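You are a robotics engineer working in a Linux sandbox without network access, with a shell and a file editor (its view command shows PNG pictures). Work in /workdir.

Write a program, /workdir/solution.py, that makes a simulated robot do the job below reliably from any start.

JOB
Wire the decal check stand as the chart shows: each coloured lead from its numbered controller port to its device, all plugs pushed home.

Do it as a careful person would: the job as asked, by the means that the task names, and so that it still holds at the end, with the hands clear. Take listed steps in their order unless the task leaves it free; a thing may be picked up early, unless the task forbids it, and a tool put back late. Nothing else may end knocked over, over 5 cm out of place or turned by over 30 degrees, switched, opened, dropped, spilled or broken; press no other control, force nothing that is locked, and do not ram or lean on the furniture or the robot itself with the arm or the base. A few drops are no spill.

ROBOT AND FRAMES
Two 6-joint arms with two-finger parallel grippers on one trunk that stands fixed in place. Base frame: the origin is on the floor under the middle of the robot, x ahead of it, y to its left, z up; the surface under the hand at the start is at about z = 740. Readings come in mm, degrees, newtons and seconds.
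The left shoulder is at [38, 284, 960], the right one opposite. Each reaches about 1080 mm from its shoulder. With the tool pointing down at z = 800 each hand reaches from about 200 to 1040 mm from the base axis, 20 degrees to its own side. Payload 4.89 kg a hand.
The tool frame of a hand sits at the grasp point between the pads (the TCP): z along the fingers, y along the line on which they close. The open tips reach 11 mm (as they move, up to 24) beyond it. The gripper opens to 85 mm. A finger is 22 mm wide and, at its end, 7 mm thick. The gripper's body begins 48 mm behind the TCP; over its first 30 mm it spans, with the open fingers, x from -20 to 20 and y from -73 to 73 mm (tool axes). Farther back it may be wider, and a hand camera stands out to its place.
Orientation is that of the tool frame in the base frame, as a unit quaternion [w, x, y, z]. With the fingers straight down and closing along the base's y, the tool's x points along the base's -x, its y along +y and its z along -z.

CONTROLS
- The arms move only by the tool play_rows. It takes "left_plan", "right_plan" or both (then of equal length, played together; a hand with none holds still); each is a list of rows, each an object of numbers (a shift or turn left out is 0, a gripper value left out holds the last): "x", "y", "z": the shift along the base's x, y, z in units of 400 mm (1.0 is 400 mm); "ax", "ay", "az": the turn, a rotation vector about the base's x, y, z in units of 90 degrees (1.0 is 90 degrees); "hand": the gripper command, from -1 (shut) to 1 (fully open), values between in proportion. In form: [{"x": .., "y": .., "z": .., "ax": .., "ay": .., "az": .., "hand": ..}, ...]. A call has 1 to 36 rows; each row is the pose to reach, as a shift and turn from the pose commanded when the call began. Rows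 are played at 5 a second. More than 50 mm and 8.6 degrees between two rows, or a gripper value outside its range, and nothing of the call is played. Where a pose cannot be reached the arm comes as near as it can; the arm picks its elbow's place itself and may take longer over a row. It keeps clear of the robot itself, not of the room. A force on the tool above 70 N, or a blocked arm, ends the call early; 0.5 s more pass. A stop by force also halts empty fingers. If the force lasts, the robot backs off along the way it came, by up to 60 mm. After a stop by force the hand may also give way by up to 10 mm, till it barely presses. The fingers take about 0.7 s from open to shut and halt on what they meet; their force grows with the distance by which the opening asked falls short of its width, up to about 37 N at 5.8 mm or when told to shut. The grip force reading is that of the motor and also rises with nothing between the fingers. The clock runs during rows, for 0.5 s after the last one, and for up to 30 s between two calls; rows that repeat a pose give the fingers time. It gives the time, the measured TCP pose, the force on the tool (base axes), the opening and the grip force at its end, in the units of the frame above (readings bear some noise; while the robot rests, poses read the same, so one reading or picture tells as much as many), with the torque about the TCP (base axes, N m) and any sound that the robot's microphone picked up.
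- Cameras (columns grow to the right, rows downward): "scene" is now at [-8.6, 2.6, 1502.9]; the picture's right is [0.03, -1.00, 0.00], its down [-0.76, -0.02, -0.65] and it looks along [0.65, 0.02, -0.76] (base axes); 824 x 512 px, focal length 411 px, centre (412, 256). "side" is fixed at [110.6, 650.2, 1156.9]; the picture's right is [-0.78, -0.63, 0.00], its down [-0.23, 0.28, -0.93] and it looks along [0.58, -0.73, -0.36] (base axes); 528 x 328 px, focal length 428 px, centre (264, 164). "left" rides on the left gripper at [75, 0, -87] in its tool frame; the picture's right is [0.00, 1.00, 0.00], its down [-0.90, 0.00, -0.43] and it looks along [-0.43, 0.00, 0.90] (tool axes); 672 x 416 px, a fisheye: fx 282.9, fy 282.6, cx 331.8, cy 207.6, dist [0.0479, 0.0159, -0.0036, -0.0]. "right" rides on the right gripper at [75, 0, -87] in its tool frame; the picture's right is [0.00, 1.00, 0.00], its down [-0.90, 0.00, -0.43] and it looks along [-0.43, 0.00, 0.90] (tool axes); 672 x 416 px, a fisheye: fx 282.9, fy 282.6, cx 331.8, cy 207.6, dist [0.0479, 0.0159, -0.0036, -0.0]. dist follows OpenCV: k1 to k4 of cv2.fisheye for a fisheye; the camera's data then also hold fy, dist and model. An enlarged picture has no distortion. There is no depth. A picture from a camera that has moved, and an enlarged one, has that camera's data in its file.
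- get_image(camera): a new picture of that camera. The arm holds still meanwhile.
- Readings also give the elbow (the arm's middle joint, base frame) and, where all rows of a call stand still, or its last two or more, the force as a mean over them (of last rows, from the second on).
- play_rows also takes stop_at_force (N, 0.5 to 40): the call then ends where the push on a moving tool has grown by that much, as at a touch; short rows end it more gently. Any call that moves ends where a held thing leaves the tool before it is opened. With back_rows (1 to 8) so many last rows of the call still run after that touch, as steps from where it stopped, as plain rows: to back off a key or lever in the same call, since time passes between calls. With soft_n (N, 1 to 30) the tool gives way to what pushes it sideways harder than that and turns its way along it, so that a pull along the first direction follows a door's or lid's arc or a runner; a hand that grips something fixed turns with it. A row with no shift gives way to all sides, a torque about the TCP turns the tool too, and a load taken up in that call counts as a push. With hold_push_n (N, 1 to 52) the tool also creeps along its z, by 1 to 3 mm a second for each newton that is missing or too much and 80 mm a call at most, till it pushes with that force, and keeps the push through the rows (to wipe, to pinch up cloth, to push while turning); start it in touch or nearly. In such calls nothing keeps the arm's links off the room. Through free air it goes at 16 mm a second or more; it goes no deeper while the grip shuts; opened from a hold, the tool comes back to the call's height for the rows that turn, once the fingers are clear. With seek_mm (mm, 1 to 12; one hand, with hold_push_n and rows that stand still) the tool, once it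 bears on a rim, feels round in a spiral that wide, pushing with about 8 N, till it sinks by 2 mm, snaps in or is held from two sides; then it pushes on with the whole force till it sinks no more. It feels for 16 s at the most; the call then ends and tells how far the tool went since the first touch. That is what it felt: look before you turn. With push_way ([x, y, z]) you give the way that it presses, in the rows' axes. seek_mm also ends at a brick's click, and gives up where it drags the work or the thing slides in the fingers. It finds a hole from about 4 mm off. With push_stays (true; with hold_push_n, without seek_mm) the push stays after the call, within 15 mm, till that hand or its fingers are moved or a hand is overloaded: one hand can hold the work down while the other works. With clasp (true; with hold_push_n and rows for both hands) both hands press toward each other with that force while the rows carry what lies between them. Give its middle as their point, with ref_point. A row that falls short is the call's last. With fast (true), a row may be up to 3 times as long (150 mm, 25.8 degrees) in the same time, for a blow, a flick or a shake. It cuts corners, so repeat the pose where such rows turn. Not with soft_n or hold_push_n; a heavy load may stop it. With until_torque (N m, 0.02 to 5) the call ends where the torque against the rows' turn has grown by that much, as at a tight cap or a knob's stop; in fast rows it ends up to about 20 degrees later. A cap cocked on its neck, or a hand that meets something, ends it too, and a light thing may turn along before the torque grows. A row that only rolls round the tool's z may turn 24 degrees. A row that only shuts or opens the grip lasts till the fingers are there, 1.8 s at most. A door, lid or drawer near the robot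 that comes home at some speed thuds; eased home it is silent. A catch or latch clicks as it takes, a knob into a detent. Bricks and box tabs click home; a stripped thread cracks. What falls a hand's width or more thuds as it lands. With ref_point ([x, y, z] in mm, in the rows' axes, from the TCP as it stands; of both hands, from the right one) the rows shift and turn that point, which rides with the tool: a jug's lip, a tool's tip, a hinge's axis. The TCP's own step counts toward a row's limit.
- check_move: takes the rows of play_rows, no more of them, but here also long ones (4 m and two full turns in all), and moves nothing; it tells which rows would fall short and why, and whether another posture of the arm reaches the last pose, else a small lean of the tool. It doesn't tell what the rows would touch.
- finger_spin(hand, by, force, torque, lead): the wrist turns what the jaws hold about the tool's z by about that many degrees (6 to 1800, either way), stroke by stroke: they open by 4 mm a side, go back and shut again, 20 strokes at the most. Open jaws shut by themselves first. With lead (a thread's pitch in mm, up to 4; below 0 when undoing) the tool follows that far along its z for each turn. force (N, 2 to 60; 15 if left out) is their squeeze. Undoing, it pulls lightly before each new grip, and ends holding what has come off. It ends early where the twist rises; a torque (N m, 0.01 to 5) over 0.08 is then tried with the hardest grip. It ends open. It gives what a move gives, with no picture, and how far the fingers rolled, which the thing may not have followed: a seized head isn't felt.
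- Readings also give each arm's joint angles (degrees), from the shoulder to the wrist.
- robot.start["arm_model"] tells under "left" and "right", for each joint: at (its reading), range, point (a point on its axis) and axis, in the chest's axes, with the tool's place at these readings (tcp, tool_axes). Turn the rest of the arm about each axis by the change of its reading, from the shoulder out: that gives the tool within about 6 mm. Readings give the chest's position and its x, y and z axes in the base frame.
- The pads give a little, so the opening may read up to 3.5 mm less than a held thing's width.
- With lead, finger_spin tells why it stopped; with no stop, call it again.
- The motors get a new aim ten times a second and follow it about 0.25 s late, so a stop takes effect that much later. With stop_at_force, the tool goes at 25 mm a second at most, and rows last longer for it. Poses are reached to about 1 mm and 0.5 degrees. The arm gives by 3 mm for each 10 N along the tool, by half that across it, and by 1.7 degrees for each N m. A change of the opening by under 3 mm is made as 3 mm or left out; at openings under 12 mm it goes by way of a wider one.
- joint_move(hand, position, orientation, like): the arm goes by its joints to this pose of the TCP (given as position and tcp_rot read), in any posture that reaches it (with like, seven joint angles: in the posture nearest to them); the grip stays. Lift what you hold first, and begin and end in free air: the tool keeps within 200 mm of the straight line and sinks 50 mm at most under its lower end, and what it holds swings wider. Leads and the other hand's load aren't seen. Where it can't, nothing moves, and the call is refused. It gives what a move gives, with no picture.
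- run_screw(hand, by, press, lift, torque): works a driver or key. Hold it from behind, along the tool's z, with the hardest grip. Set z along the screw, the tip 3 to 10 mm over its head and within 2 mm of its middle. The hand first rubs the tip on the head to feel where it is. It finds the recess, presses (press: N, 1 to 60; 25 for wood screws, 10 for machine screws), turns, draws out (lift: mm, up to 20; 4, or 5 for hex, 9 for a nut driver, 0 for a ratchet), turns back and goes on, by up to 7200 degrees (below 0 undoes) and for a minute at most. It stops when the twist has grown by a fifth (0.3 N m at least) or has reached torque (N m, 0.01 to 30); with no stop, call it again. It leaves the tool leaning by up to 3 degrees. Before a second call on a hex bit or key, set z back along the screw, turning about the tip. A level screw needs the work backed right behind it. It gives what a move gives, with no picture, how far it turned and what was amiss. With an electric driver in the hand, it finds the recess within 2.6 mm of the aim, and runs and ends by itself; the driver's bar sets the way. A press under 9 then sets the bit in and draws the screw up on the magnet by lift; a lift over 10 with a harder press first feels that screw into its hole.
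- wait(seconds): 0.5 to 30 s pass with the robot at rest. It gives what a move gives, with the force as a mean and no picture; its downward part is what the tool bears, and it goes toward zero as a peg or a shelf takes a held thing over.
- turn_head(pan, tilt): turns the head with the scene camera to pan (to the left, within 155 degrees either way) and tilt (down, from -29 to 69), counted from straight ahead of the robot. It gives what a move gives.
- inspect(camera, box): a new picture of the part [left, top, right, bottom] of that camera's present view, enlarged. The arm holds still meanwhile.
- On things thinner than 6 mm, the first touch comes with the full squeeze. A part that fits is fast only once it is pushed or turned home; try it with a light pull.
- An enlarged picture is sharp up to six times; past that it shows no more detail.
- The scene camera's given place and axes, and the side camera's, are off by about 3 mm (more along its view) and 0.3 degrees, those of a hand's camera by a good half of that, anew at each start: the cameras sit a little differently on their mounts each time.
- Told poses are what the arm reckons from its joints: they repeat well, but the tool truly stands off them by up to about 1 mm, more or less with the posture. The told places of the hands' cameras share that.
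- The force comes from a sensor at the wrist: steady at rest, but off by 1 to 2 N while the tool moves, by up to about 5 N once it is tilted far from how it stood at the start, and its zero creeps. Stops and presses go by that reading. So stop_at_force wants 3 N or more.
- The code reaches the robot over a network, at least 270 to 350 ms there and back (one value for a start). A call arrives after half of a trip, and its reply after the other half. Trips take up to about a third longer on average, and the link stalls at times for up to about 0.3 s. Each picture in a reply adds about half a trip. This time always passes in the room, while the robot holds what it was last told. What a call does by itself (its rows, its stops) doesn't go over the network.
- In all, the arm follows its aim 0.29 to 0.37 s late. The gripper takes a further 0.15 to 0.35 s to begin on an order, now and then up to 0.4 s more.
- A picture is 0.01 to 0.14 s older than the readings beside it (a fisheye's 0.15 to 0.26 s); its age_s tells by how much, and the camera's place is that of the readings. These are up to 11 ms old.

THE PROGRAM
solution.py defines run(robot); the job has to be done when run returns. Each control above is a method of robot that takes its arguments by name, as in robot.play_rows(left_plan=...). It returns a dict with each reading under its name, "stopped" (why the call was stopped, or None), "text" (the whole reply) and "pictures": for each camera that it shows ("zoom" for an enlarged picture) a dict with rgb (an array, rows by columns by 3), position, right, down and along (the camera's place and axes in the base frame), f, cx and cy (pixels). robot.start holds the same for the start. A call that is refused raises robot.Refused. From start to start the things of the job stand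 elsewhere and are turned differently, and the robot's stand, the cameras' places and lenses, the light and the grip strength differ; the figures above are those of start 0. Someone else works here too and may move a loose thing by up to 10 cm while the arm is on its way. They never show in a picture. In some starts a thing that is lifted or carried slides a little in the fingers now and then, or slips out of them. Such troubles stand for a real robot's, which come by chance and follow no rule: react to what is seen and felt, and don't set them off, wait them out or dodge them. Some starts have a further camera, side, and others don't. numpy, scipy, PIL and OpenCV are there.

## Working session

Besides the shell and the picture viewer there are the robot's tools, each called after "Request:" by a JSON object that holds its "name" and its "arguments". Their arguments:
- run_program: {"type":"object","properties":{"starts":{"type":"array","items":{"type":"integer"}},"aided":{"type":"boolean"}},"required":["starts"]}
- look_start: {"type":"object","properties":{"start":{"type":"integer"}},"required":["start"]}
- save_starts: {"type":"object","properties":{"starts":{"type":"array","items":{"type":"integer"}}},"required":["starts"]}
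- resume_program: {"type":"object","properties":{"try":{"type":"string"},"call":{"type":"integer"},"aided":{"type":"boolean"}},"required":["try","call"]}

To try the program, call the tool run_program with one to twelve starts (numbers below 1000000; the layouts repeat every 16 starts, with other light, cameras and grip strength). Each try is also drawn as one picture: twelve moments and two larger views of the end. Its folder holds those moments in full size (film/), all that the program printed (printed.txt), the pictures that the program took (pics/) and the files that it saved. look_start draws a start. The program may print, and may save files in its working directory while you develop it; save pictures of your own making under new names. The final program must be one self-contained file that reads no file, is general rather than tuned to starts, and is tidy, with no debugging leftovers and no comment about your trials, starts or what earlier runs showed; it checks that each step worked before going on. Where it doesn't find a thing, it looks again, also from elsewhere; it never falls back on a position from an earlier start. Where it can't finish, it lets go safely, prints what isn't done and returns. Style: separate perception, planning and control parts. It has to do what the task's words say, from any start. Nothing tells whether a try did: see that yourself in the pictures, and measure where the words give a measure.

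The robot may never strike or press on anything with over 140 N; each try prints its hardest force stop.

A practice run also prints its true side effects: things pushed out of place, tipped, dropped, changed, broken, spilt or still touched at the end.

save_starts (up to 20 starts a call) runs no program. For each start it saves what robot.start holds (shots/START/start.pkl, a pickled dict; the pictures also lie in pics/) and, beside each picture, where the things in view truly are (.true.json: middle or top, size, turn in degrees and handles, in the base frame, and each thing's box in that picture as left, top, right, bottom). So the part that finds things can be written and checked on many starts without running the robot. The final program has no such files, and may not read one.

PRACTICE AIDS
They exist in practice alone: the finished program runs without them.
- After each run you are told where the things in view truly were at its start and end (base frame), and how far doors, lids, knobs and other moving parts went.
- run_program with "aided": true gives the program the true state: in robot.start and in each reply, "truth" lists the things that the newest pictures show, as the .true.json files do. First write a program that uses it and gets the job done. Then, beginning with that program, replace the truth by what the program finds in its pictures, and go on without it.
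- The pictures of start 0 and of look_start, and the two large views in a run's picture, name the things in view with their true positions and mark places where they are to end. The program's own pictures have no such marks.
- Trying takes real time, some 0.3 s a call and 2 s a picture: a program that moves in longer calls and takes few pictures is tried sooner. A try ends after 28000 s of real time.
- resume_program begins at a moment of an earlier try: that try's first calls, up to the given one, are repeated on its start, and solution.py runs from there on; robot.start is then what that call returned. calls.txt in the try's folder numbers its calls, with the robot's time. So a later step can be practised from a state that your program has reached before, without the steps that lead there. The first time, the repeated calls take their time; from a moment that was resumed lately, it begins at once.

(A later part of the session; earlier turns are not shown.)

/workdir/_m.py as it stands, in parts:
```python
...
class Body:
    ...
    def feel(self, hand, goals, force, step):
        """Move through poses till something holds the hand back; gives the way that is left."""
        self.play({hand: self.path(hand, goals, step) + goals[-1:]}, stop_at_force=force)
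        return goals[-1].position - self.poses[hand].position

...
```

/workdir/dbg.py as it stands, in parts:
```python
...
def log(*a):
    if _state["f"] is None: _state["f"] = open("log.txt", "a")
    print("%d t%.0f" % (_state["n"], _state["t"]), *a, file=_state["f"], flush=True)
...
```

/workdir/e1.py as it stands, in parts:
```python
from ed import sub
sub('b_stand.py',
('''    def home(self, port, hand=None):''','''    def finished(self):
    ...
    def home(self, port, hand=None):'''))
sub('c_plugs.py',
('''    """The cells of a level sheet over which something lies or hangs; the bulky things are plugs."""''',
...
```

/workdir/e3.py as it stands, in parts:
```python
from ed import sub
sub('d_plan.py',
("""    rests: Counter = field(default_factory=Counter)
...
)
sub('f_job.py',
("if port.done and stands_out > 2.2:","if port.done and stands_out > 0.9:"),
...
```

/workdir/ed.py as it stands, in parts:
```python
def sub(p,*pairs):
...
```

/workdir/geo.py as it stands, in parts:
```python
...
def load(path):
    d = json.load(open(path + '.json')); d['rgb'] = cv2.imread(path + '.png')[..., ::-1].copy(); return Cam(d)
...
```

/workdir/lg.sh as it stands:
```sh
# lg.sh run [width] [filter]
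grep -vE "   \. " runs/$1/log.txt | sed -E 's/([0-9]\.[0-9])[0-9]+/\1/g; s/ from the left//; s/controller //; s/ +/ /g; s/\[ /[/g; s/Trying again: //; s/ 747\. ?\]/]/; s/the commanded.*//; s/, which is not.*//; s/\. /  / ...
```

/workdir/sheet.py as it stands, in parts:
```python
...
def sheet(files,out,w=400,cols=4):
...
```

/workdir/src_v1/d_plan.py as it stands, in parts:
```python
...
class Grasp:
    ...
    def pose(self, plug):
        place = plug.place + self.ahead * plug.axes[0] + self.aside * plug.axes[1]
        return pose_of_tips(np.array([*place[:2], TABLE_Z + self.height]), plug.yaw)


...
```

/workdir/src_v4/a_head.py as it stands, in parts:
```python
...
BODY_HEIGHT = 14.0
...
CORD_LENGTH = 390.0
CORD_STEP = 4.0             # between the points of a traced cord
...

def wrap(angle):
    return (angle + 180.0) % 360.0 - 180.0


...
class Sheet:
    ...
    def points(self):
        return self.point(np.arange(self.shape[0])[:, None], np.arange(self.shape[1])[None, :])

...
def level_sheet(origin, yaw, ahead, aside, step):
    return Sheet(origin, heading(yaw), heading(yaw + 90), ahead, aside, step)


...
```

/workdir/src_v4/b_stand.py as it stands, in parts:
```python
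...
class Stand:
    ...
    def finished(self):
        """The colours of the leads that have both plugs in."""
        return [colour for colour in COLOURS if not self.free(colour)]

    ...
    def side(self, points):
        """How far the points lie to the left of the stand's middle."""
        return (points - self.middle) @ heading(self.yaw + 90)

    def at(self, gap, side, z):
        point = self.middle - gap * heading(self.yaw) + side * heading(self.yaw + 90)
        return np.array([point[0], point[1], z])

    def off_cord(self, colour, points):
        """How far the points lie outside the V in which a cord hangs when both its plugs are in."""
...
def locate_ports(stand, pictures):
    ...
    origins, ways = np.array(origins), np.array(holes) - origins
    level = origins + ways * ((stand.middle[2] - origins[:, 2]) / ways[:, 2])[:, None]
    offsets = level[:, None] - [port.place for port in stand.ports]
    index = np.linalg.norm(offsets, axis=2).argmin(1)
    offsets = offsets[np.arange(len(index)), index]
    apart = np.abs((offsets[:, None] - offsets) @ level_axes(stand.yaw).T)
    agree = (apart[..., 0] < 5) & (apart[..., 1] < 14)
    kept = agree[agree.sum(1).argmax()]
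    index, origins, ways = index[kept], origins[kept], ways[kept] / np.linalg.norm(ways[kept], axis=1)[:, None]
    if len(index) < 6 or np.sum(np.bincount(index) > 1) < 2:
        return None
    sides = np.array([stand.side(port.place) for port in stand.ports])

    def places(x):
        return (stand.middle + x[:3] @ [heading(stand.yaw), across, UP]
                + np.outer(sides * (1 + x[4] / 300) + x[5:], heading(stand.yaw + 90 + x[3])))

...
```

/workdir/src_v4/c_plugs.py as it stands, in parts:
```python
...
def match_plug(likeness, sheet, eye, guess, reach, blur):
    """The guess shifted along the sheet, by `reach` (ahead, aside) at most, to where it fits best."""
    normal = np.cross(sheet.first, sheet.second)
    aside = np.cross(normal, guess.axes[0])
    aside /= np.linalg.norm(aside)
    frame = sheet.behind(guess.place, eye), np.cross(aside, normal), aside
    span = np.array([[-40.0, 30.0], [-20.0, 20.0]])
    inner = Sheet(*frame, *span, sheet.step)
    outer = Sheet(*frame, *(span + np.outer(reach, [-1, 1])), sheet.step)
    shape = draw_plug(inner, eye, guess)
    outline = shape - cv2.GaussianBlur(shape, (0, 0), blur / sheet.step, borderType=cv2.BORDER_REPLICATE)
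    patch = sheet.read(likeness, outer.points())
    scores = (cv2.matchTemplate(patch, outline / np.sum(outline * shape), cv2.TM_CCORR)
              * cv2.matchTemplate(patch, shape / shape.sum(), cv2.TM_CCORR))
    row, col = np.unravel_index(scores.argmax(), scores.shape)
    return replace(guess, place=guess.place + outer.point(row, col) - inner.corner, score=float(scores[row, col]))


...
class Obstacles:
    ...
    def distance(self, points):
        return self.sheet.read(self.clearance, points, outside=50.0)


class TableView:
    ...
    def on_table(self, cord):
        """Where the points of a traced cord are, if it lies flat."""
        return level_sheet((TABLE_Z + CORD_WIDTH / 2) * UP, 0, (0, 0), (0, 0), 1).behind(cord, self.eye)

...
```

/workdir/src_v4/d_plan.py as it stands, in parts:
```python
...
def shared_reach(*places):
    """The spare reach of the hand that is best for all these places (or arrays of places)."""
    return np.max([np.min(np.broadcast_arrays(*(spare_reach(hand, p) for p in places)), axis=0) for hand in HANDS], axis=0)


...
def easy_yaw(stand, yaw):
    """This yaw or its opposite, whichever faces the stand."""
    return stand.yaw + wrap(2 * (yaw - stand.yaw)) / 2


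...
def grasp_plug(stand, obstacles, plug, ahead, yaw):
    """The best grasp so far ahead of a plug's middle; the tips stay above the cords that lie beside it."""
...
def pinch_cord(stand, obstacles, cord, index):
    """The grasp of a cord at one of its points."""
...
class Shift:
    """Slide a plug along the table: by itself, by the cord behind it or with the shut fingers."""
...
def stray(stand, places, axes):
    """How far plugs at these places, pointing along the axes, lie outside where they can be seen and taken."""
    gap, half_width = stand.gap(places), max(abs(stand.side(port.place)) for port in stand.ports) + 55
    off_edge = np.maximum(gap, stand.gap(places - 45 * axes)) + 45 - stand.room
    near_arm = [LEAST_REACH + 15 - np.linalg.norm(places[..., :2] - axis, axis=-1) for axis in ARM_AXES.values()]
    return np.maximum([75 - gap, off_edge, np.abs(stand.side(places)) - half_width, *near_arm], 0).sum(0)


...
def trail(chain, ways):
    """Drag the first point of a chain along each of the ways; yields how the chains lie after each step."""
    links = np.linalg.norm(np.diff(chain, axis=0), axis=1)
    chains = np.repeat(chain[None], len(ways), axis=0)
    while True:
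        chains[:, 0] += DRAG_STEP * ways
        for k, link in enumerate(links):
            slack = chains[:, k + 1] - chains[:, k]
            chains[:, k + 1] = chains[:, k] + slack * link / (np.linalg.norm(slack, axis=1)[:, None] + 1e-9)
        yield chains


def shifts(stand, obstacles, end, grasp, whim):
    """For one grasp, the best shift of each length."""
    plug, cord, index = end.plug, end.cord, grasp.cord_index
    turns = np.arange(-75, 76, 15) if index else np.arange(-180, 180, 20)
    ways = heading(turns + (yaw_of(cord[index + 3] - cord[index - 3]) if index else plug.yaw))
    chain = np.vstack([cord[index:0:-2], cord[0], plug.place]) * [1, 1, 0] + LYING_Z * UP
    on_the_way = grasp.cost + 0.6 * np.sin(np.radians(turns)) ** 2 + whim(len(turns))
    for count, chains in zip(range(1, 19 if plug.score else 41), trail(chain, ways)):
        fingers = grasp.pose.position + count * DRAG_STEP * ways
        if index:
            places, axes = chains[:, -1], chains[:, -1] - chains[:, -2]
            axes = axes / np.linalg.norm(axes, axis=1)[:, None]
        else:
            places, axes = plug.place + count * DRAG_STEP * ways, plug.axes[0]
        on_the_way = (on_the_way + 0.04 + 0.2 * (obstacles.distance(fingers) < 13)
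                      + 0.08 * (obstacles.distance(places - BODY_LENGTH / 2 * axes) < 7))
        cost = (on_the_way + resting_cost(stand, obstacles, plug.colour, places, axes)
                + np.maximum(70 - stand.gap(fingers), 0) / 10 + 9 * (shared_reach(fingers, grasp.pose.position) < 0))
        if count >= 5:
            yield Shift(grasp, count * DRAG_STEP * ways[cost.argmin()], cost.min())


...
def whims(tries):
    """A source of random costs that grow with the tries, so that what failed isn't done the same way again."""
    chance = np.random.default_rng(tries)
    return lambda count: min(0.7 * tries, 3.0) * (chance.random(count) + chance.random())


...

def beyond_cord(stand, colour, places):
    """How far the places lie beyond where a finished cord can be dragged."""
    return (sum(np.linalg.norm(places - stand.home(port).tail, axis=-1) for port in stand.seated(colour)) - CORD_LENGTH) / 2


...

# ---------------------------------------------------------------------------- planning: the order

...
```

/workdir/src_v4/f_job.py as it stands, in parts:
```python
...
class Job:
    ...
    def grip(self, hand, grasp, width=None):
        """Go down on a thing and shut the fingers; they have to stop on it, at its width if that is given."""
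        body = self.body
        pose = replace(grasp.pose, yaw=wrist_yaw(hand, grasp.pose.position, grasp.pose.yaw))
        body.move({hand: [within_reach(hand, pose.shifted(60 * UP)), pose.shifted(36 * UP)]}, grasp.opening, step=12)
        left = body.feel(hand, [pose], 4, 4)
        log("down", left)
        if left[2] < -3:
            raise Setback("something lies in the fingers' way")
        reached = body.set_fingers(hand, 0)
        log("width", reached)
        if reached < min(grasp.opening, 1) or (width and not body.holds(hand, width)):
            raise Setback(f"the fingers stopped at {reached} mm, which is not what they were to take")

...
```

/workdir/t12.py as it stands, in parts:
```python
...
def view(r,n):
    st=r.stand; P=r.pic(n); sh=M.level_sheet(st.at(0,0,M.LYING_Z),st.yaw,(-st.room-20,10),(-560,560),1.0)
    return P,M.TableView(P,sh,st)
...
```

View /workdir/v/a.png

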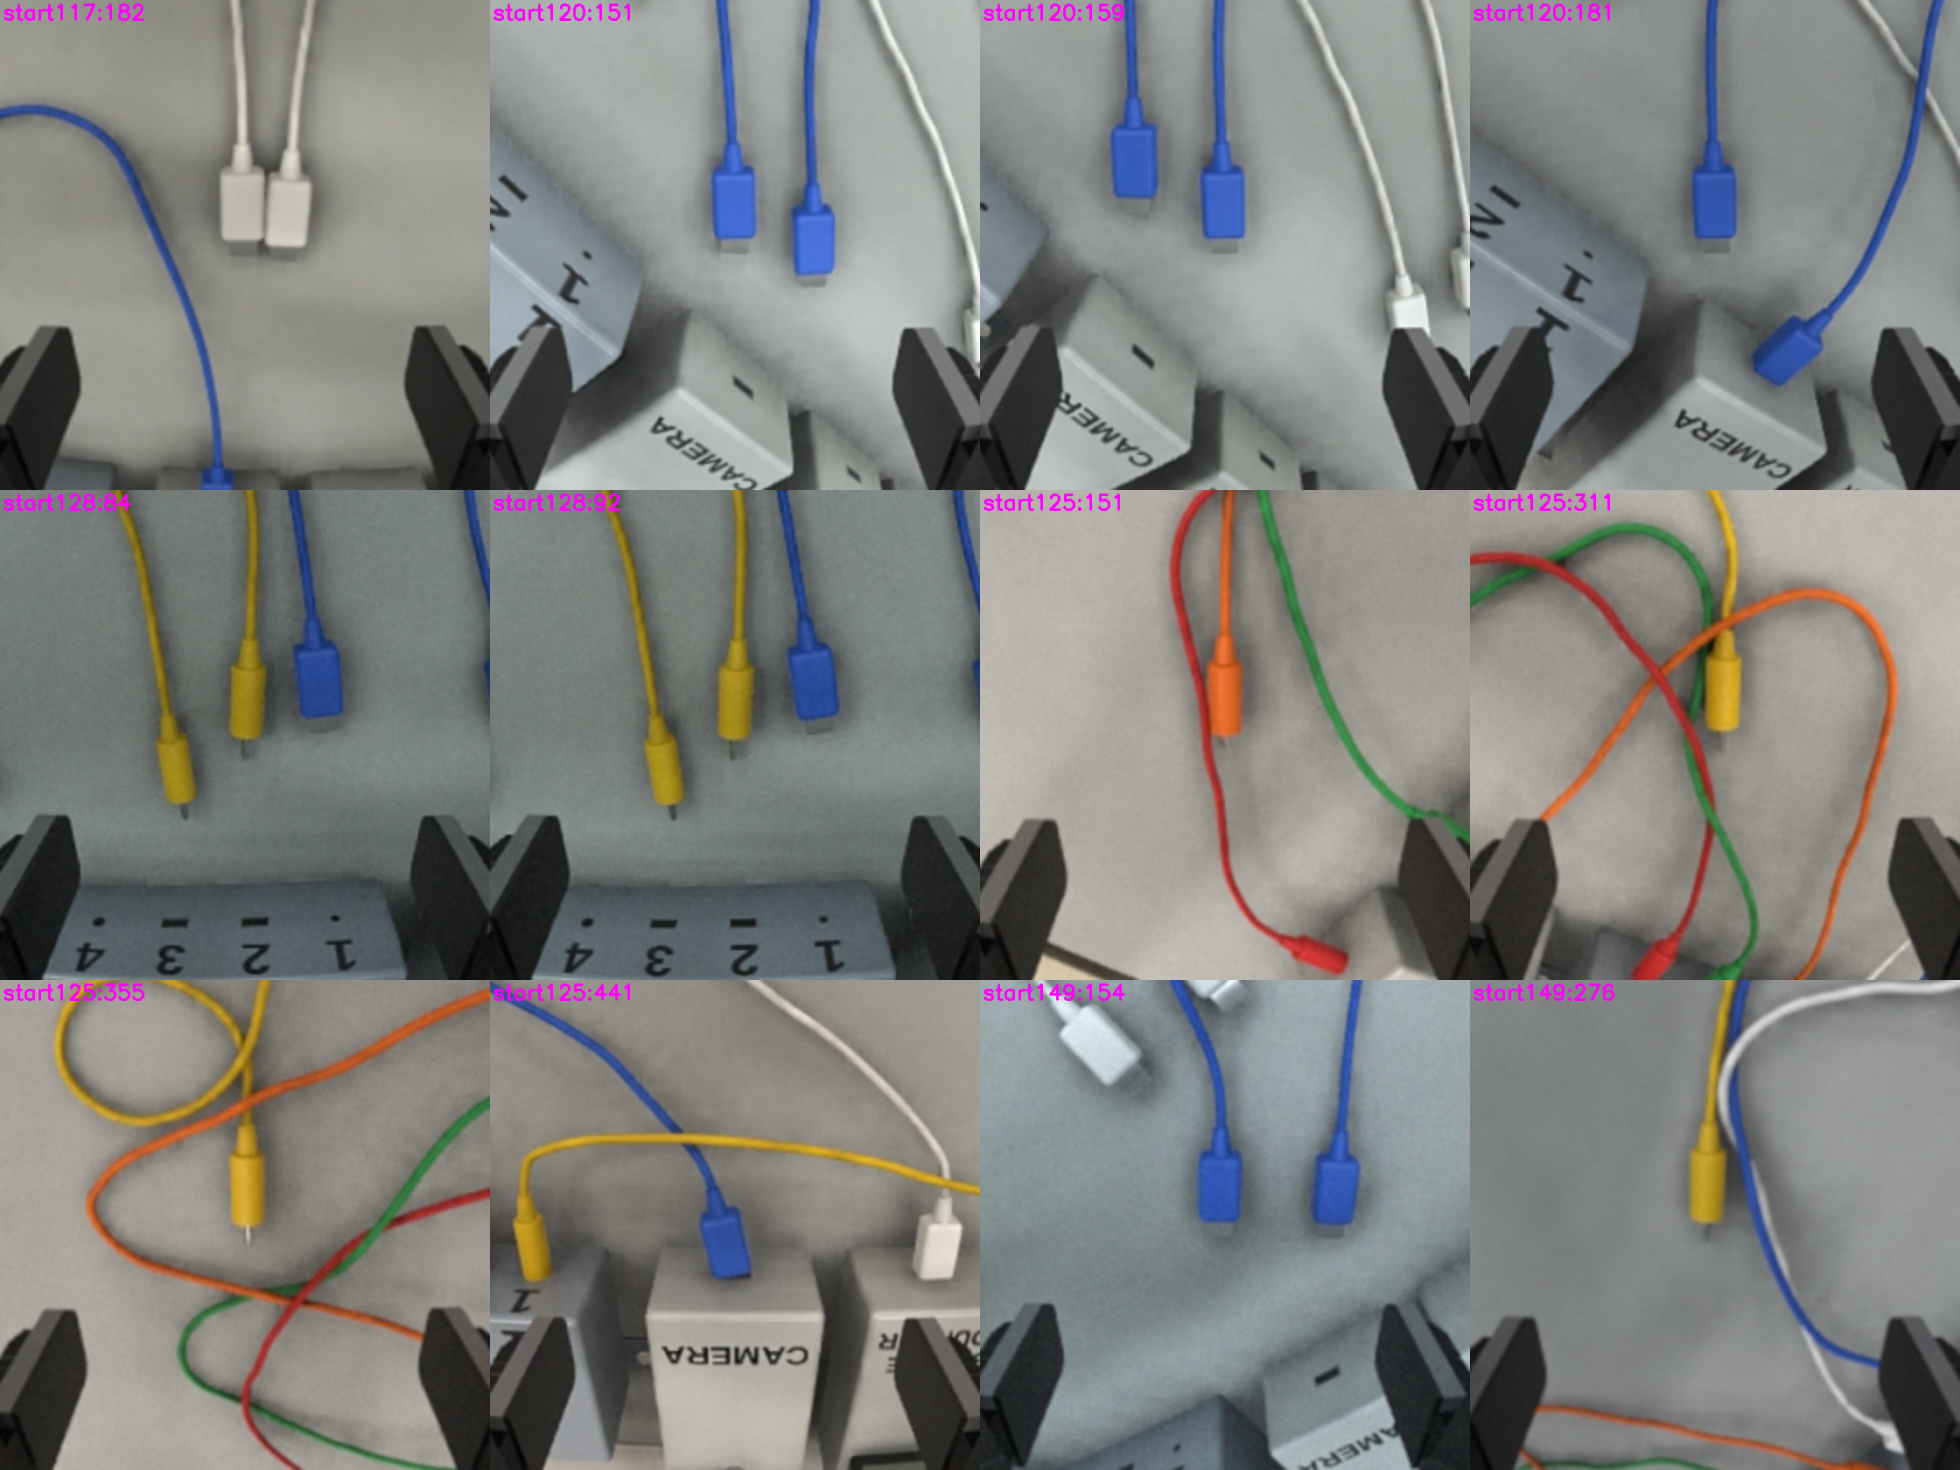

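```bash
cd /workdir && grep -E "^(15[1-4]|16[0-1]|16[7-9]|170|19[4-6]) " runs/014_start120/log.txt | cut -c1-210; echo; grep -E "^(8[4-7]|9[3-4]|10[0-3]) " runs/014_start128/log.txt | cut -c1-210; echo; grep -E "^(15[6-9]|16[0-9]|17[0-4]) " runs/014_start149/log.txt | cut -c1-230; bash lg.sh 014_start149 300 | sed -n 13,16p
```

```text
151 t456 close [-0.9 -1.4  0. ] 3 0.86
151 t456 grasp True 0.0
152 t459   . 7 ([779.7, 155.9, 802.0], [-0.3, 0.5, 0.0], 30.5)
153 t462   . 11 ([780.1, 156.0, 771.0], [-0.3, -0.4, 1.0], 30.5) stopped in row 11 (left hand): the force on the tool changed by as much as was asked; the commanded pose now lies on the row's line, as far along
153 t462 down [-0.3  0.1 -5.5]
153 t462 PRINT Trying again: something lies in the fingers' way.
154 t464   . 4 ([780.1, 156.0, 771.1], [-0.2, -0.7, 0.0], 40.3)
160 t484   . 7 ([763.4, 193.0, 801.4], [0.2, -0.2, -1.2], 30.5)
161 t487   . 11 ([763.7, 192.9, 771.7], [0.4, 0.2, 0.8], 30.5) stopped in row 10 (left hand): the force on the tool changed by as much as was asked; the commanded pose now lies on the row's line, as far along a
161 t487 down [ 0.1 -0.  -6.2]
161 t487 PRINT Trying again: something lies in the fingers' way.
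167 t506 close [-0.4 -1.2  0. ] 3 0.84
167 t506 grasp True 0.0
168 t510   . 7 ([763.4, 193.4, 801.7], [-0.8, -0.1, 0.5], 29.5)
169 t513   . 11 ([763.3, 193.7, 766.0], [0.1, 0.0, -0.4], 29.5)
169 t513 down [0. 0. 0.]
170 t515   . 4 ([763.3, 193.7, 765.9], [0.1, 0.0, -0.3], 18.0)
170 t515 width 18.0
194 t592   . 12 ([699.0, 307.6, 850.6], [0.1, 0.0, 0.0], 84.7)
195 t595   . 7 ([698.9, 309.0, 801.0], [1.0, 0.3, -0.3], 30.0)
196 t598   . 11 ([698.8, 308.9, 772.0], [1.3, 0.1, -0.3], 30.0) stopped in row 10 (left hand): the force on the tool changed by as much as was asked; the commanded pose now lies on the row's line, as far along 
196 t598 down [ 0.2  0.4 -6.5]
196 t598 PRINT Trying again: something lies in the fingers' way.

84 t234 close [1.4 0.1 0. ] -3 0.89
84 t234 grasp True 0.15
85 t238   . 7 ([670.8, -11.6, 800.8], [-0.2, -0.1, 0.4], 23.6)
86 t241   . 11 ([671.2, -11.7, 771.9], [0.5, -0.1, 1.1], 23.6) stopped in row 11 (left hand): the force on the tool changed by as much as was asked; the commanded pose now lies on the row's line, as far along a
86 t241 down [-0.4  0.5 -6.4]
86 t241 PRINT Trying again: something lies in the fingers' way.
87 t243   . 4 ([671.2, -11.7, 772.0], [0.1, 0.0, 0.5], 33.6)
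93 t265   . 7 ([670.3, -8.5, 800.9], [-0.2, 0.0, 0.9], 21.6)
94 t268   . 11 ([670.5, -8.6, 771.7], [0.3, -0.2, 1.4], 22.0) stopped in row 11 (left hand): the force on the tool changed by as much as was asked; the commanded pose now lies on the row's line, as far along as
94 t268 down [ 0.1 -0.1 -6.2]
94 t268 PRINT Trying again: something lies in the fingers' way.
100 t289 close [ 0.3 -0.3  0. ] -3 0.89
100 t289 grasp True 0.0
101 t292   . 7 ([671.1, -8.8, 801.3], [0.0, -0.5, 0.7], 26.0)
102 t295   . 11 ([671.1, -9.0, 765.5], [-0.2, -0.2, 0.5], 26.0)
102 t295 down [0. 0. 0.]
103 t298   . 4 ([671.1, -9.0, 765.4], [0.0, -0.1, 0.5], 14.0)
103 t298 width 14.0

156 t462   . 11 ([779.1, 137.3, 765.4], [-0.7, 0.5, -0.2], 30.4)
156 t462 down [0. 0. 0.]
157 t465   . 4 ([779.1, 137.2, 765.5], [-0.8, 0.3, -0.4], 17.9)
157 t465 width 17.9
158 t476   . 16 ([849.4, -10.9, 788.0], [-0.8, 0.5, -0.3], 17.9)
159 t476 held [ 1.7  0.3 -0.1] 0.19 -1.0
160 t479   . 3 ([855.3, -10.5, 786.5], [-0.9, 0.5, -0.7], 17.9)
161 t497   . 10 ([863.8, -10.6, 789.5], [-1.9, -0.9, -0.5], 17.9) the right tool went since the first touch: [4.6, -0.4, 4.0] stopped in row 10 (right hand): it sank and bears again, or is held from two sides; the commanded pose i
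162 t497 held [-0.  -0.3  0. ] 0.18 -1.0
162 t497 push False -6.2 -9
163 t499   . 2 ([861.4, -10.3, 786.4], [0.0, 1.4, -0.4], 17.9)
164 t502   . 10 ([862.7, -10.0, 786.2], [-27.2, -4.4, 3.2], 17.9)
165 t504   . 3 ([862.3, -10.3, 785.8], [0.6, 3.6, -2.8], 17.9)
166 t504 held [ 1.   0.2 -0.1] 0.18 1.0
166 t504 push False -6.3 -1
167 t507   . 4 ([849.2, -12.4, 787.9], [-0.5, 0.6, -0.9], 17.9)
168 t507 held [-0. -0.  0.] 0.18 1.0
169 t509   . 3 ([855.9, -12.8, 787.7], [-1.0, 0.7, -0.9], 17.9)
170 t525   . 10 ([862.3, -10.1, 787.0], [-3.3, 0.1, -0.3], 17.9) the right tool went since the first touch: [3.8, 1.4, -0.5] stopped in row 10 (right hand): it sank and bears again, or is held from two sides; the commanded pose is
171 t525 held [-0.2 -0.3  0. ] 0.18 -0.0
171 t525 push False -7.3 -5
172 t528   . 4 ([852.3, -10.5, 786.8], [-0.5, 0.9, -0.9], 17.9)
173 t538   . 14 ([779.1, 137.6, 789.8], [-1.0, 0.4, -0.8], 17.9)
174 t541   . 8 ([779.3, 137.4, 772.7], [-1.0, 0.4, 0.4], 17.9) stopped in row 7 (right hand): the force on the tool changed by as much as was asked; the commanded pose now lies on the row's line, as far along as t
174 t541 PRINT Trying again: the blue plug didn't go into controller port 2.
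bwy 152 blue port 2 [783.2 134.6] -36 0.7|154 close 0 0.8|grasp True 0.0|width 17.9|h 0.1 -1.0|h 0.1 -1.0|push False -6.2 -9|h 0.1 1.0|push False -6.3 -1|h 0.1 1.0|h 0.1 -0.0|push False -7.3 -5|174 PRINT the blue plug didn't go into port 2.|
bwy 178 blue port 2 [792.1 134.4] -21 0.7|180 close 0 0.8|grasp True 0.0|width 17.9|h 0.2 -2.0|h 0.1 3.0|push True 0.9 -5|
bwy 192 blue device 3 [817.2 172.5] 0 0.7|194 close -3 0.8|grasp True 0.0|width 17.9|h 0.2 -2.0|h 0.1 2.0|push True 0.2 -7|
wy 206 white device 2 [710.2 149.4] 0 0.3|208 close 3 0.5|grasp False 8.7|SHIFT 3 -38 [-48.1 13.8 0 ] 0.5 1.0|width 2.9|slid [0 0 0.] 2.9|
```

```bash
cd /workdir && grep -h -B1 " down " runs/01[234]*/log.txt | grep "stopped" | sed -E 's/.* \. ([0-9]+) \((.*)\).*stopped in row ([0-9]+) \((.).*/\1 \3 \4 \2/' | awk '{print}' | sort -k2,2n | cut -c1-100
```

```text
11 4 l [849.8, 28.4, 798.0], [0.2, 0.4, 1.8], 27.6
11 5 l [846.7, 30.7, 797.5], [-0.6, 0.5, 1.2], 27.6
11 8 l [823.2, 61.2, 785.7], [0.6, -0.3, 2.3], 27.9
11 9 l [818.4, 281.6, 776.3], [0.0, 0.2, 1.7], 27.6
11 10 l [698.8, 308.9, 772.0], [1.3, 0.1, -0.3], 30.0
11 10 l [763.7, 192.9, 771.7], [0.4, 0.2, 0.8], 30.5
11 10 l [806.0, 123.5, 779.7], [0.2, 0.2, 1.7], 30.4
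11 10 l [810.3, 177.2, 772.0], [-0.2, 1.1, 0.1], 15.2
11 10 l [813.9, 24.8, 795.7], [0.8, -0.5, 2.0], 26.9
11 10 l [815.2, 279.7, 775.5], [-0.3, 0.4, 2.0], 28.3
11 10 l [816.0, 258.6, 774.6], [0.5, -0.2, 4.4], 15.2
11 11 l [436.3, -34.4, 770.1], [0.4, -0.2, 2.2], 22.3
11 11 l [663.8, -132.1, 764.4], [0.0, -0.4, 0.9], 14.8
11 11 l [670.5, -8.6, 771.7], [0.3, -0.2, 1.4], 22.0
11 11 l [671.2, -11.7, 771.9], [0.5, -0.1, 1.1], 23.6
11 11 l [676.1, 127.2, 772.5], [-0.2, -0.2, 0.3], 28.0
11 11 l [700.8, 33.6, 771.8], [-0.2, 0.1, 2.6], 25.5
11 11 l [725.0, 76.8, 767.7], [-0.2, 1.3, 2.5], 23.9
11 11 l [734.8, 371.0, 765.8], [-0.7, 0.1, 1.7], 29.5
11 11 l [766.8, 155.5, 765.8], [0.2, -0.1, 0.7], 30.5
11 11 l [780.1, 156.0, 771.0], [-0.3, -0.4, 1.0], 30.5
11 11 l [803.6, 187.6, 768.6], [0.2, 1.4, 2.5], 15.2
11 11 l [813.0, 43.4, 774.6], [1.2, -0.1, 2.5], 27.9
11 11 l [814.1, 278.7, 776.9], [0.5, 0.8, 1.5], 28.3
11 11 l [816.5, 248.5, 767.9], [0.4, 0.7, 1.9], 15.2
11 11 l [817.3, 37.1, 772.3], [-2.6, 0.8, 1.2], 14.4
11 11 l [819.1, 253.0, 767.9], [0.3, 0.3, 3.0], 15.2
11 11 r [635.8, -357.1, 767.4], [0.0, -0.2, 0.1], 22.4
11 11 r [644.5, -210.6, 770.1], [2.4, 0.7, 0.3], 19.6
11 11 r [656.2, -0.5, 768.2], [-0.2, -0.3, 1.9], 26.0
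11 11 r [771.7, -15.1, 766.0], [0.2, -0.2, 1.9], 0.0
11 11 r [794.7, -47.2, 765.8], [0.5, -0.1, 1.2], 26.4
11 11 r [825.6, -114.9, 765.8], [0.6, -0.1, 1.0], 25.6
```

```bash
cd /workdir && python3 t12.py 014 && python3 - <<'E'
import pickle; from sheet import sheet
a,b=pickle.load(open('/tmp/t12_014.pkl','rb')); sheet(a+b,'v/a.png',490,4)
E
for d in runs/014*; do bash lg.sh ${d#runs/} 150 DRAW | grep . | sed "s/^/${d#runs/014_start} /"; done
```

```text
[50, 50] 13 2
116 y 227 yellow port 1 [734.1 -4.1] -48 0.5|DRAW 28 [635.1 86.6 764.8] [-44 -467.9 0 ] 2.6|width 2.2|slid [0 0 0.] 2.2|
116 y 239 yellow port 1 [697.1 -316.9] 30 0.7|DRAW 10 [641 -164.7 764.8] [-29.8 -156.6 0 ] 1.7|width 3.3|slid [0 0 0.] 3.3|
117 y 228 yellow port 1 [757.2 -79.1] 69 0.7|DRAW 25 [651.8 -124.8 764.8] [-56 454.4 0 ] 2.5|width 3.6|slid [0 0 0.] 2.8|
117 y 240 yellow port 1 [679.7 11.4] -66 0.8|DRAW 22 [631.5 113 764.8] [-37.9 -543.4 0 ] 2.9|width 3.6|slid [0 0 0.] 3.2|
120 gbwyo 87 green device 5 [746.3 -31.2] 75 0.5|DRAW 0 [649 -0 768.6] [-107.3 410.2 0 ] 2.7|width 13.7|slid [0 0 0.] 13.7|
120 wyo 193 white port 3 [735.4 303.] 66 0.3|DRAW 0 [699 309.3 765.5] [-157.2 120.8 0 ] 4.5|down [0.2 0.4 -6.5]|196 PRINT something lies in the fingers' w
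120 wyo 200 white port 3 [738.6 302.1] 66 0.3|DRAW 0 [692 294.1 765.5] [-130.2 136 0 ] 4.9|width 18.0|slid [0 0 0.] 18.0|
124 y 241 yellow port 1 [617.4 36.5] -66 0.7|DRAW 43 [548.6 221.5 764.8] [-57.4 -491.7 0 ] 3.7|width 3.2|slid [0 0 0.] 2.9|
125 y 278 yellow port 1 [680.3 -148.] -90 0.7|DRAW 0 [645.3 -134.3 765.5] [-102.4 -436.9 0 ] 3.8|width 13.7|slid [-10.3 -43.2 -7.9] 13.7|
125 y 290 yellow port 1 [561.8 -508.] -102 0.7|DRAW 0 [563.8 -498.5 765.5] [-20.9 -72.7 0 ] 1.7|width 13.7|slid [0 0 0.] 13.7|
125 y 299 yellow port 1 [561.4 -545.2] -114 0.8|DRAW 37 [600.3 -380 764.8] [-57.3 -191.2 0 ] 4.6|width 3.1|slid [0 0 0.] 2.8|
127 y 209 yellow port 1 [450.7 -128.2] -57 0.6|DRAW 43 [332.5 27.5 764.8] [-35.9 -227.4 0 ] 5.0|width 3.2|slid [0 0 0.] 2.9|
128 brw 226 blue port 2 [682.1 49.] 6 0.6|DRAW 7 [625.5 91 764.8] [-113.5 -80.9 0 ] 1.4|width 2.8|slid [0 0 0.] 2.8|
128 rw 264 red device 6 [625.8 -76.9] 57 0.7|DRAW 31 [554.5 -207.4 764.8] [-63.7 -262.4 0 ] 2.4|width 3.2|slid [0 0 0.] 3.2|
132 y 232 yellow port 1 [717.7 -19.7] -60 0.7|DRAW 34 [634.4 116.6 764.8] [-42 -476.4 0 ] 2.8|width 2.9|slid [0 0 0.] 2.9|
132 y 244 yellow port 1 [687.6 -272.1] 42 0.7|DRAW 22 [643.2 -198.2 764.8] [-50.8 -181.7 0 ] 2.2|width 3.2|slid [0 0 0.] 3.2|
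133 yo 195 yellow port 1 [758.7 -77.9] 69 0.7|DRAW 22 [666.6 -121 764.8] [-73.6 390.2 0 ] 2.4|width 3.2|slid [0 0 0.] 3.2|
149 y 244 yellow port 1 [764.2 -63.7] 66 0.7|DRAW 25 [663.2 -131.8 764.8] [-66.2 461.2 0 ] 2.6|width 3.6|slid [0 0 0.] 3.1|
```

View /workdir/v/a.png

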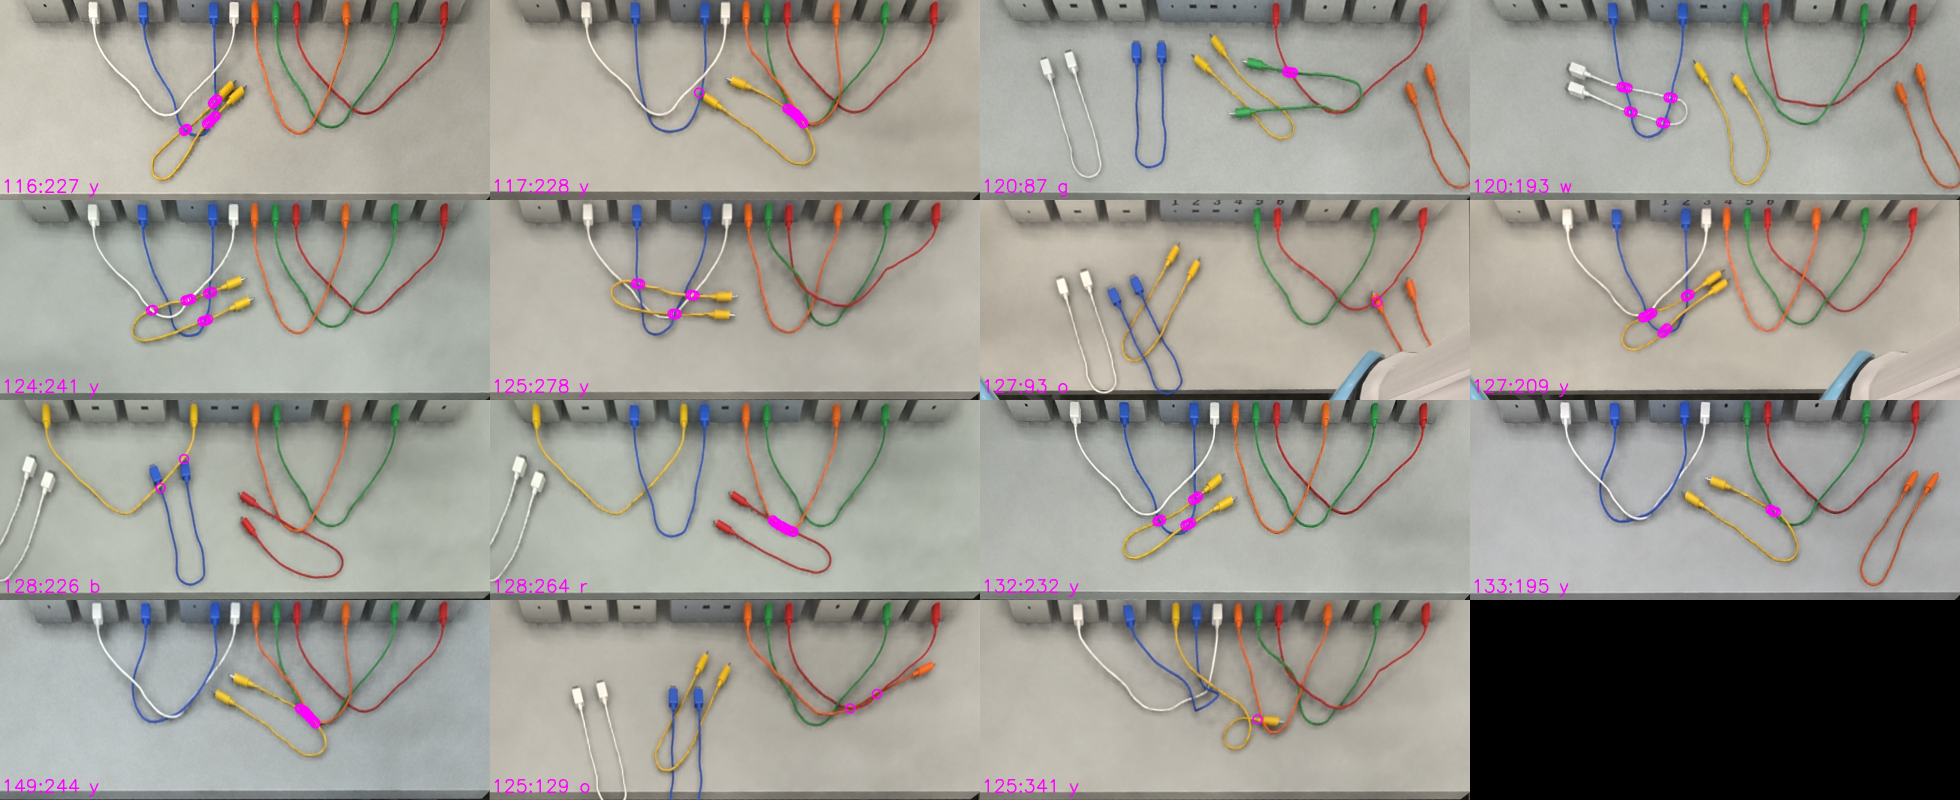

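```bash
cd /workdir && cat hv.py
```

```text
from dev import *
import sys,re
# head views of a run, rectified, only those that differ:  hv.py run [n ...]
out=[]
for a in sys.argv[1:]:
    d,_,ns=a.partition(':'); r=Run(d); st=r.stand; last=None
    steps={}
    for l in open(r.d+'/log.txt'):
        w=l.split()
        if len(w)>3 and w[2]=='STEP': cur=int(w[0]); steps[cur]=w[3][0]+' rest'*('REST' in l)
        elif len(w)>3 and w[2] in('SHIFT','PRINT') and steps: steps[cur]+=' '+w[2].lower()
    ns=[int(n) for n in ns.split(',')] if ns else [m[0] for m in r.meta if m[1]['camera']=='scene' and m[0]>13]
    for n in ns:
        P=r.pic(n); sh=M.level_sheet(st.at(0,0,747),st.yaw,(-360,40),(-490,490),1.0)
        im=P.sample(sh.points())[::-1,::-1,::-1]; im=np.clip(im*170/np.median(im[im>0]),0,255).astype(np.uint8).copy()
        b=cv2.blur(im,(5,5)).astype(int)
        if last is not None and (np.abs(b-last).max(2)>30).sum()<150: continue
        last=b; cv2.putText(im,'%s:%d %s'%(d[9:],n,steps.get(n,'')),(3,385),0,1.2,(255,0,255),2); out.append(im)
sheet(out,'v/a.png',*((490,4) if len(out)>12 else (660,3) if len(out)>4 else (980,2)))
```

```bash
cd /workdir && cat > e4.py <<'E'
from ed import sub
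sub('d_plan.py',
(("def beyond_cord(","# ---------------------------------------------------------------------------- planning: the order"),
'''def draw_by(stand, obstacles, grasp, touches, whim):
    """The best pull with one grasp, to the free strip along the table's edge.

    `touches` holds, for each place where the lead touches a finished cord: that place, the way
    along the lead towards the grasp, and the length that trails from the grasp on that side.
    """
    start, strip = grasp.pose.position, stand.at(stand.room - 50, 0, grasp.pose.position[2])
    goals = level_sheet(strip, stand.yaw, (0, 40), (-460, 460), 20.0).points().reshape(-1, 3)
    paths, lengths = np.linspace(start, goals, 30), np.linalg.norm(goals - start, axis=1)

    def among_cords(points):
        return np.clip(1 - np.min([stand.off_cord(colour, points) for colour in stand.finished()], axis=0) / 25, 0, 1)

    def snagging(place, way, length):
        """High where the lead is pulled round the cord, or would still lie among the finished ones."""
        out = unit((goals - place) * [1, 1, 0])
        trailing = np.linspace(goals, goals - (length + 50) * out, 12)
        return np.maximum(0.7 - out @ way, 0) * 1.8 + among_cords(trailing).mean(0) * length / 60

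    rough = 0.002 + 0.03 * among_cords(paths) + 0.01 * (obstacles.distance(paths) < 13)
    cost = (grasp.cost + lengths * rough.mean(0) + np.max([snagging(*touch) for touch in touches], axis=0)
            + np.maximum(35 - obstacles.distance(goals), 0) / 12 + stray(stand, goals, np.zeros(3)) / 10
            + 50 * (shared_reach(goals, start) < 0) + 50 * (lengths < 50) + whim(len(goals)))
    return Shift(grasp, goals[cost.argmin()] - start, cost.min(), BODY_HEIGHT)


def plan_draw(view, ends, tries):
    """The pull that takes a loose lead out from under or through the finished cords; None if it lies clear of them."""
    stand, whim, touches = view.stand, whims(tries), []
    for end in ends:
        line = np.vstack([end.plug.tail, end.cord])
        touched = np.any([view.touches(colour, line) for colour in stand.finished()] + [np.zeros(len(line))], axis=0)
        for k in np.flatnonzero(touched)[::3]:
            inward = line[min(k + 3, len(line) - 1)] - (line[k - 3] if k > 3 else end.plug.place)
            touches.append((end, k, line[k], unit(inward * [1, 1, 0])))
    if not touches:
        return None
    others, options = view.obstacles(*ends), []
    for end in ends:
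        obstacles, cord = view.obstacles(end), view.on_table(end.cord)
        grasps = [grasp_plug(stand, obstacles, end.plug, ahead, easy_yaw(stand, end.plug.yaw)) for ahead in (-3, -11, 5)]
        for grasp in grasps + [pinch_cord(stand, obstacles, cord, k) for k in range(4, len(cord) - 3, 3)]:
            along = grasp.cord_index * CORD_STEP
            seen_from_grasp = [(place, inward, CORD_LENGTH - along) if other is not end
                               else (place, inward, along) if k <= grasp.cord_index
                               else (place, -inward, CORD_LENGTH - along) for other, k, place, inward in touches]
            grasp.cost += 0.5 * bool(along) - along / 150 + 3 * (not grasp.free)
            options.append(draw_by(stand, others, grasp, seen_from_grasp, whim))
    return min(options, key=lambda shift: shift.cost)


'''))
sub('a_head.py',("def wrap(angle):","""def unit(vectors):
    return vectors / (np.linalg.norm(vectors, axis=-1, keepdims=True) + 1e-9)


def wrap(angle):"""))
sub('d_plan.py',("""            slack = chains[:, k + 1] - chains[:, k]
            chains[:, k + 1] = chains[:, k] + slack * link / (np.linalg.norm(slack, axis=1)[:, None] + 1e-9)
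""","""            chains[:, k + 1] = chains[:, k] + link * unit(chains[:, k + 1] - chains[:, k])
"""),("""            places, axes = chains[:, -1], chains[:, -1] - chains[:, -2]
            axes = axes / np.linalg.norm(axes, axis=1)[:, None]
""","""            places, axes = chains[:, -1], unit(chains[:, -1] - chains[:, -2])
"""))
sub('b_stand.py',("ways[kept] / np.linalg.norm(ways[kept], axis=1)[:, None]","unit(ways[kept])"))
sub('c_plugs.py',("""    aside = np.cross(normal, guess.axes[0])
    aside /= np.linalg.norm(aside)
""","""    aside = unit(np.cross(normal, guess.axes[0]))
"""))
sub('f_job.py',("""        left = body.feel(hand, [pose], 4, 4)
        log("down", left)
        if left[2] < -3:
            raise""","""        if all(body.feel(hand, [pose], 4, pace)[2] < -3 for pace in (4, 1.5)):
            raise"""))
E
python3 e4.py && cat > t13.sh <<'E'
(python3 t13.py a 116:227,239 117:228,240 120:87,193 124:241 125:278,290,299 127:209 128:226,264 132:232 & python3 t13.py b 132:244 133:195 149:244 100:182 108:263 112:280 16:288 20:221 28:172,278 29:204 45:193 109:226 31:171; wait); python3 -c "
import pickle; from sheet import sheet
sheet(sum([pickle.load(open('/tmp/t13_%s.pkl'%k,'rb')) for k in 'ab'],[]),'v/a.png',490,4)"
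E
bash t13.sh
```

```text
116 227 1.0 40 1.0 1.5 | 116 239 0.9 0 0.0 0.4 | 117 228 0.9 43 1.0 1.5 | 117 240 0.8 0 0.0 0.1 | 120 87 0.8 0 0.0 2.6 | 120 193 0.8 0 0.0 3.8 | 124 241 0.9 43 1.2 1.7 | 125 278 0.8 43 0.9 1.7 | 125 290 0.8 43 0.9 2.1 | 125 299 0.9 43 0.9 1.4 | 127 209 0.9 43 1.2 2.1 | 128 226 0.8 16 0.9 1.1 | 128 264 0.8 31 0.9 1.3 | 132 232 0.8 43 1.1 1.6 | 132 244 0.9 22 1.0 1.2 | 133 195 0.9 43 1.0 1.2 | 149 244 0.9 40 1.0 2.6 | 100 182 0.9 40 1.0 1.7 | 108 263 0.9 43 1.1 1.6 | 112 280 0.9 34 1.0 2.1 | 16 288 0.8 19 1.0 1.2 | 20 221 1.0 40 1.0 1.5 | 28 172 0.7 16 0.9 1.1 | 28 278 0.9 28 1.0 4.4 | 29 204 0.9 0 0.0 4.1 | 45 193 0.8 43 1.0 1.9 | 109 226 0.9 43 1.0 1.8 | 31 171 0.8 40 1.1 1.5 | 
```

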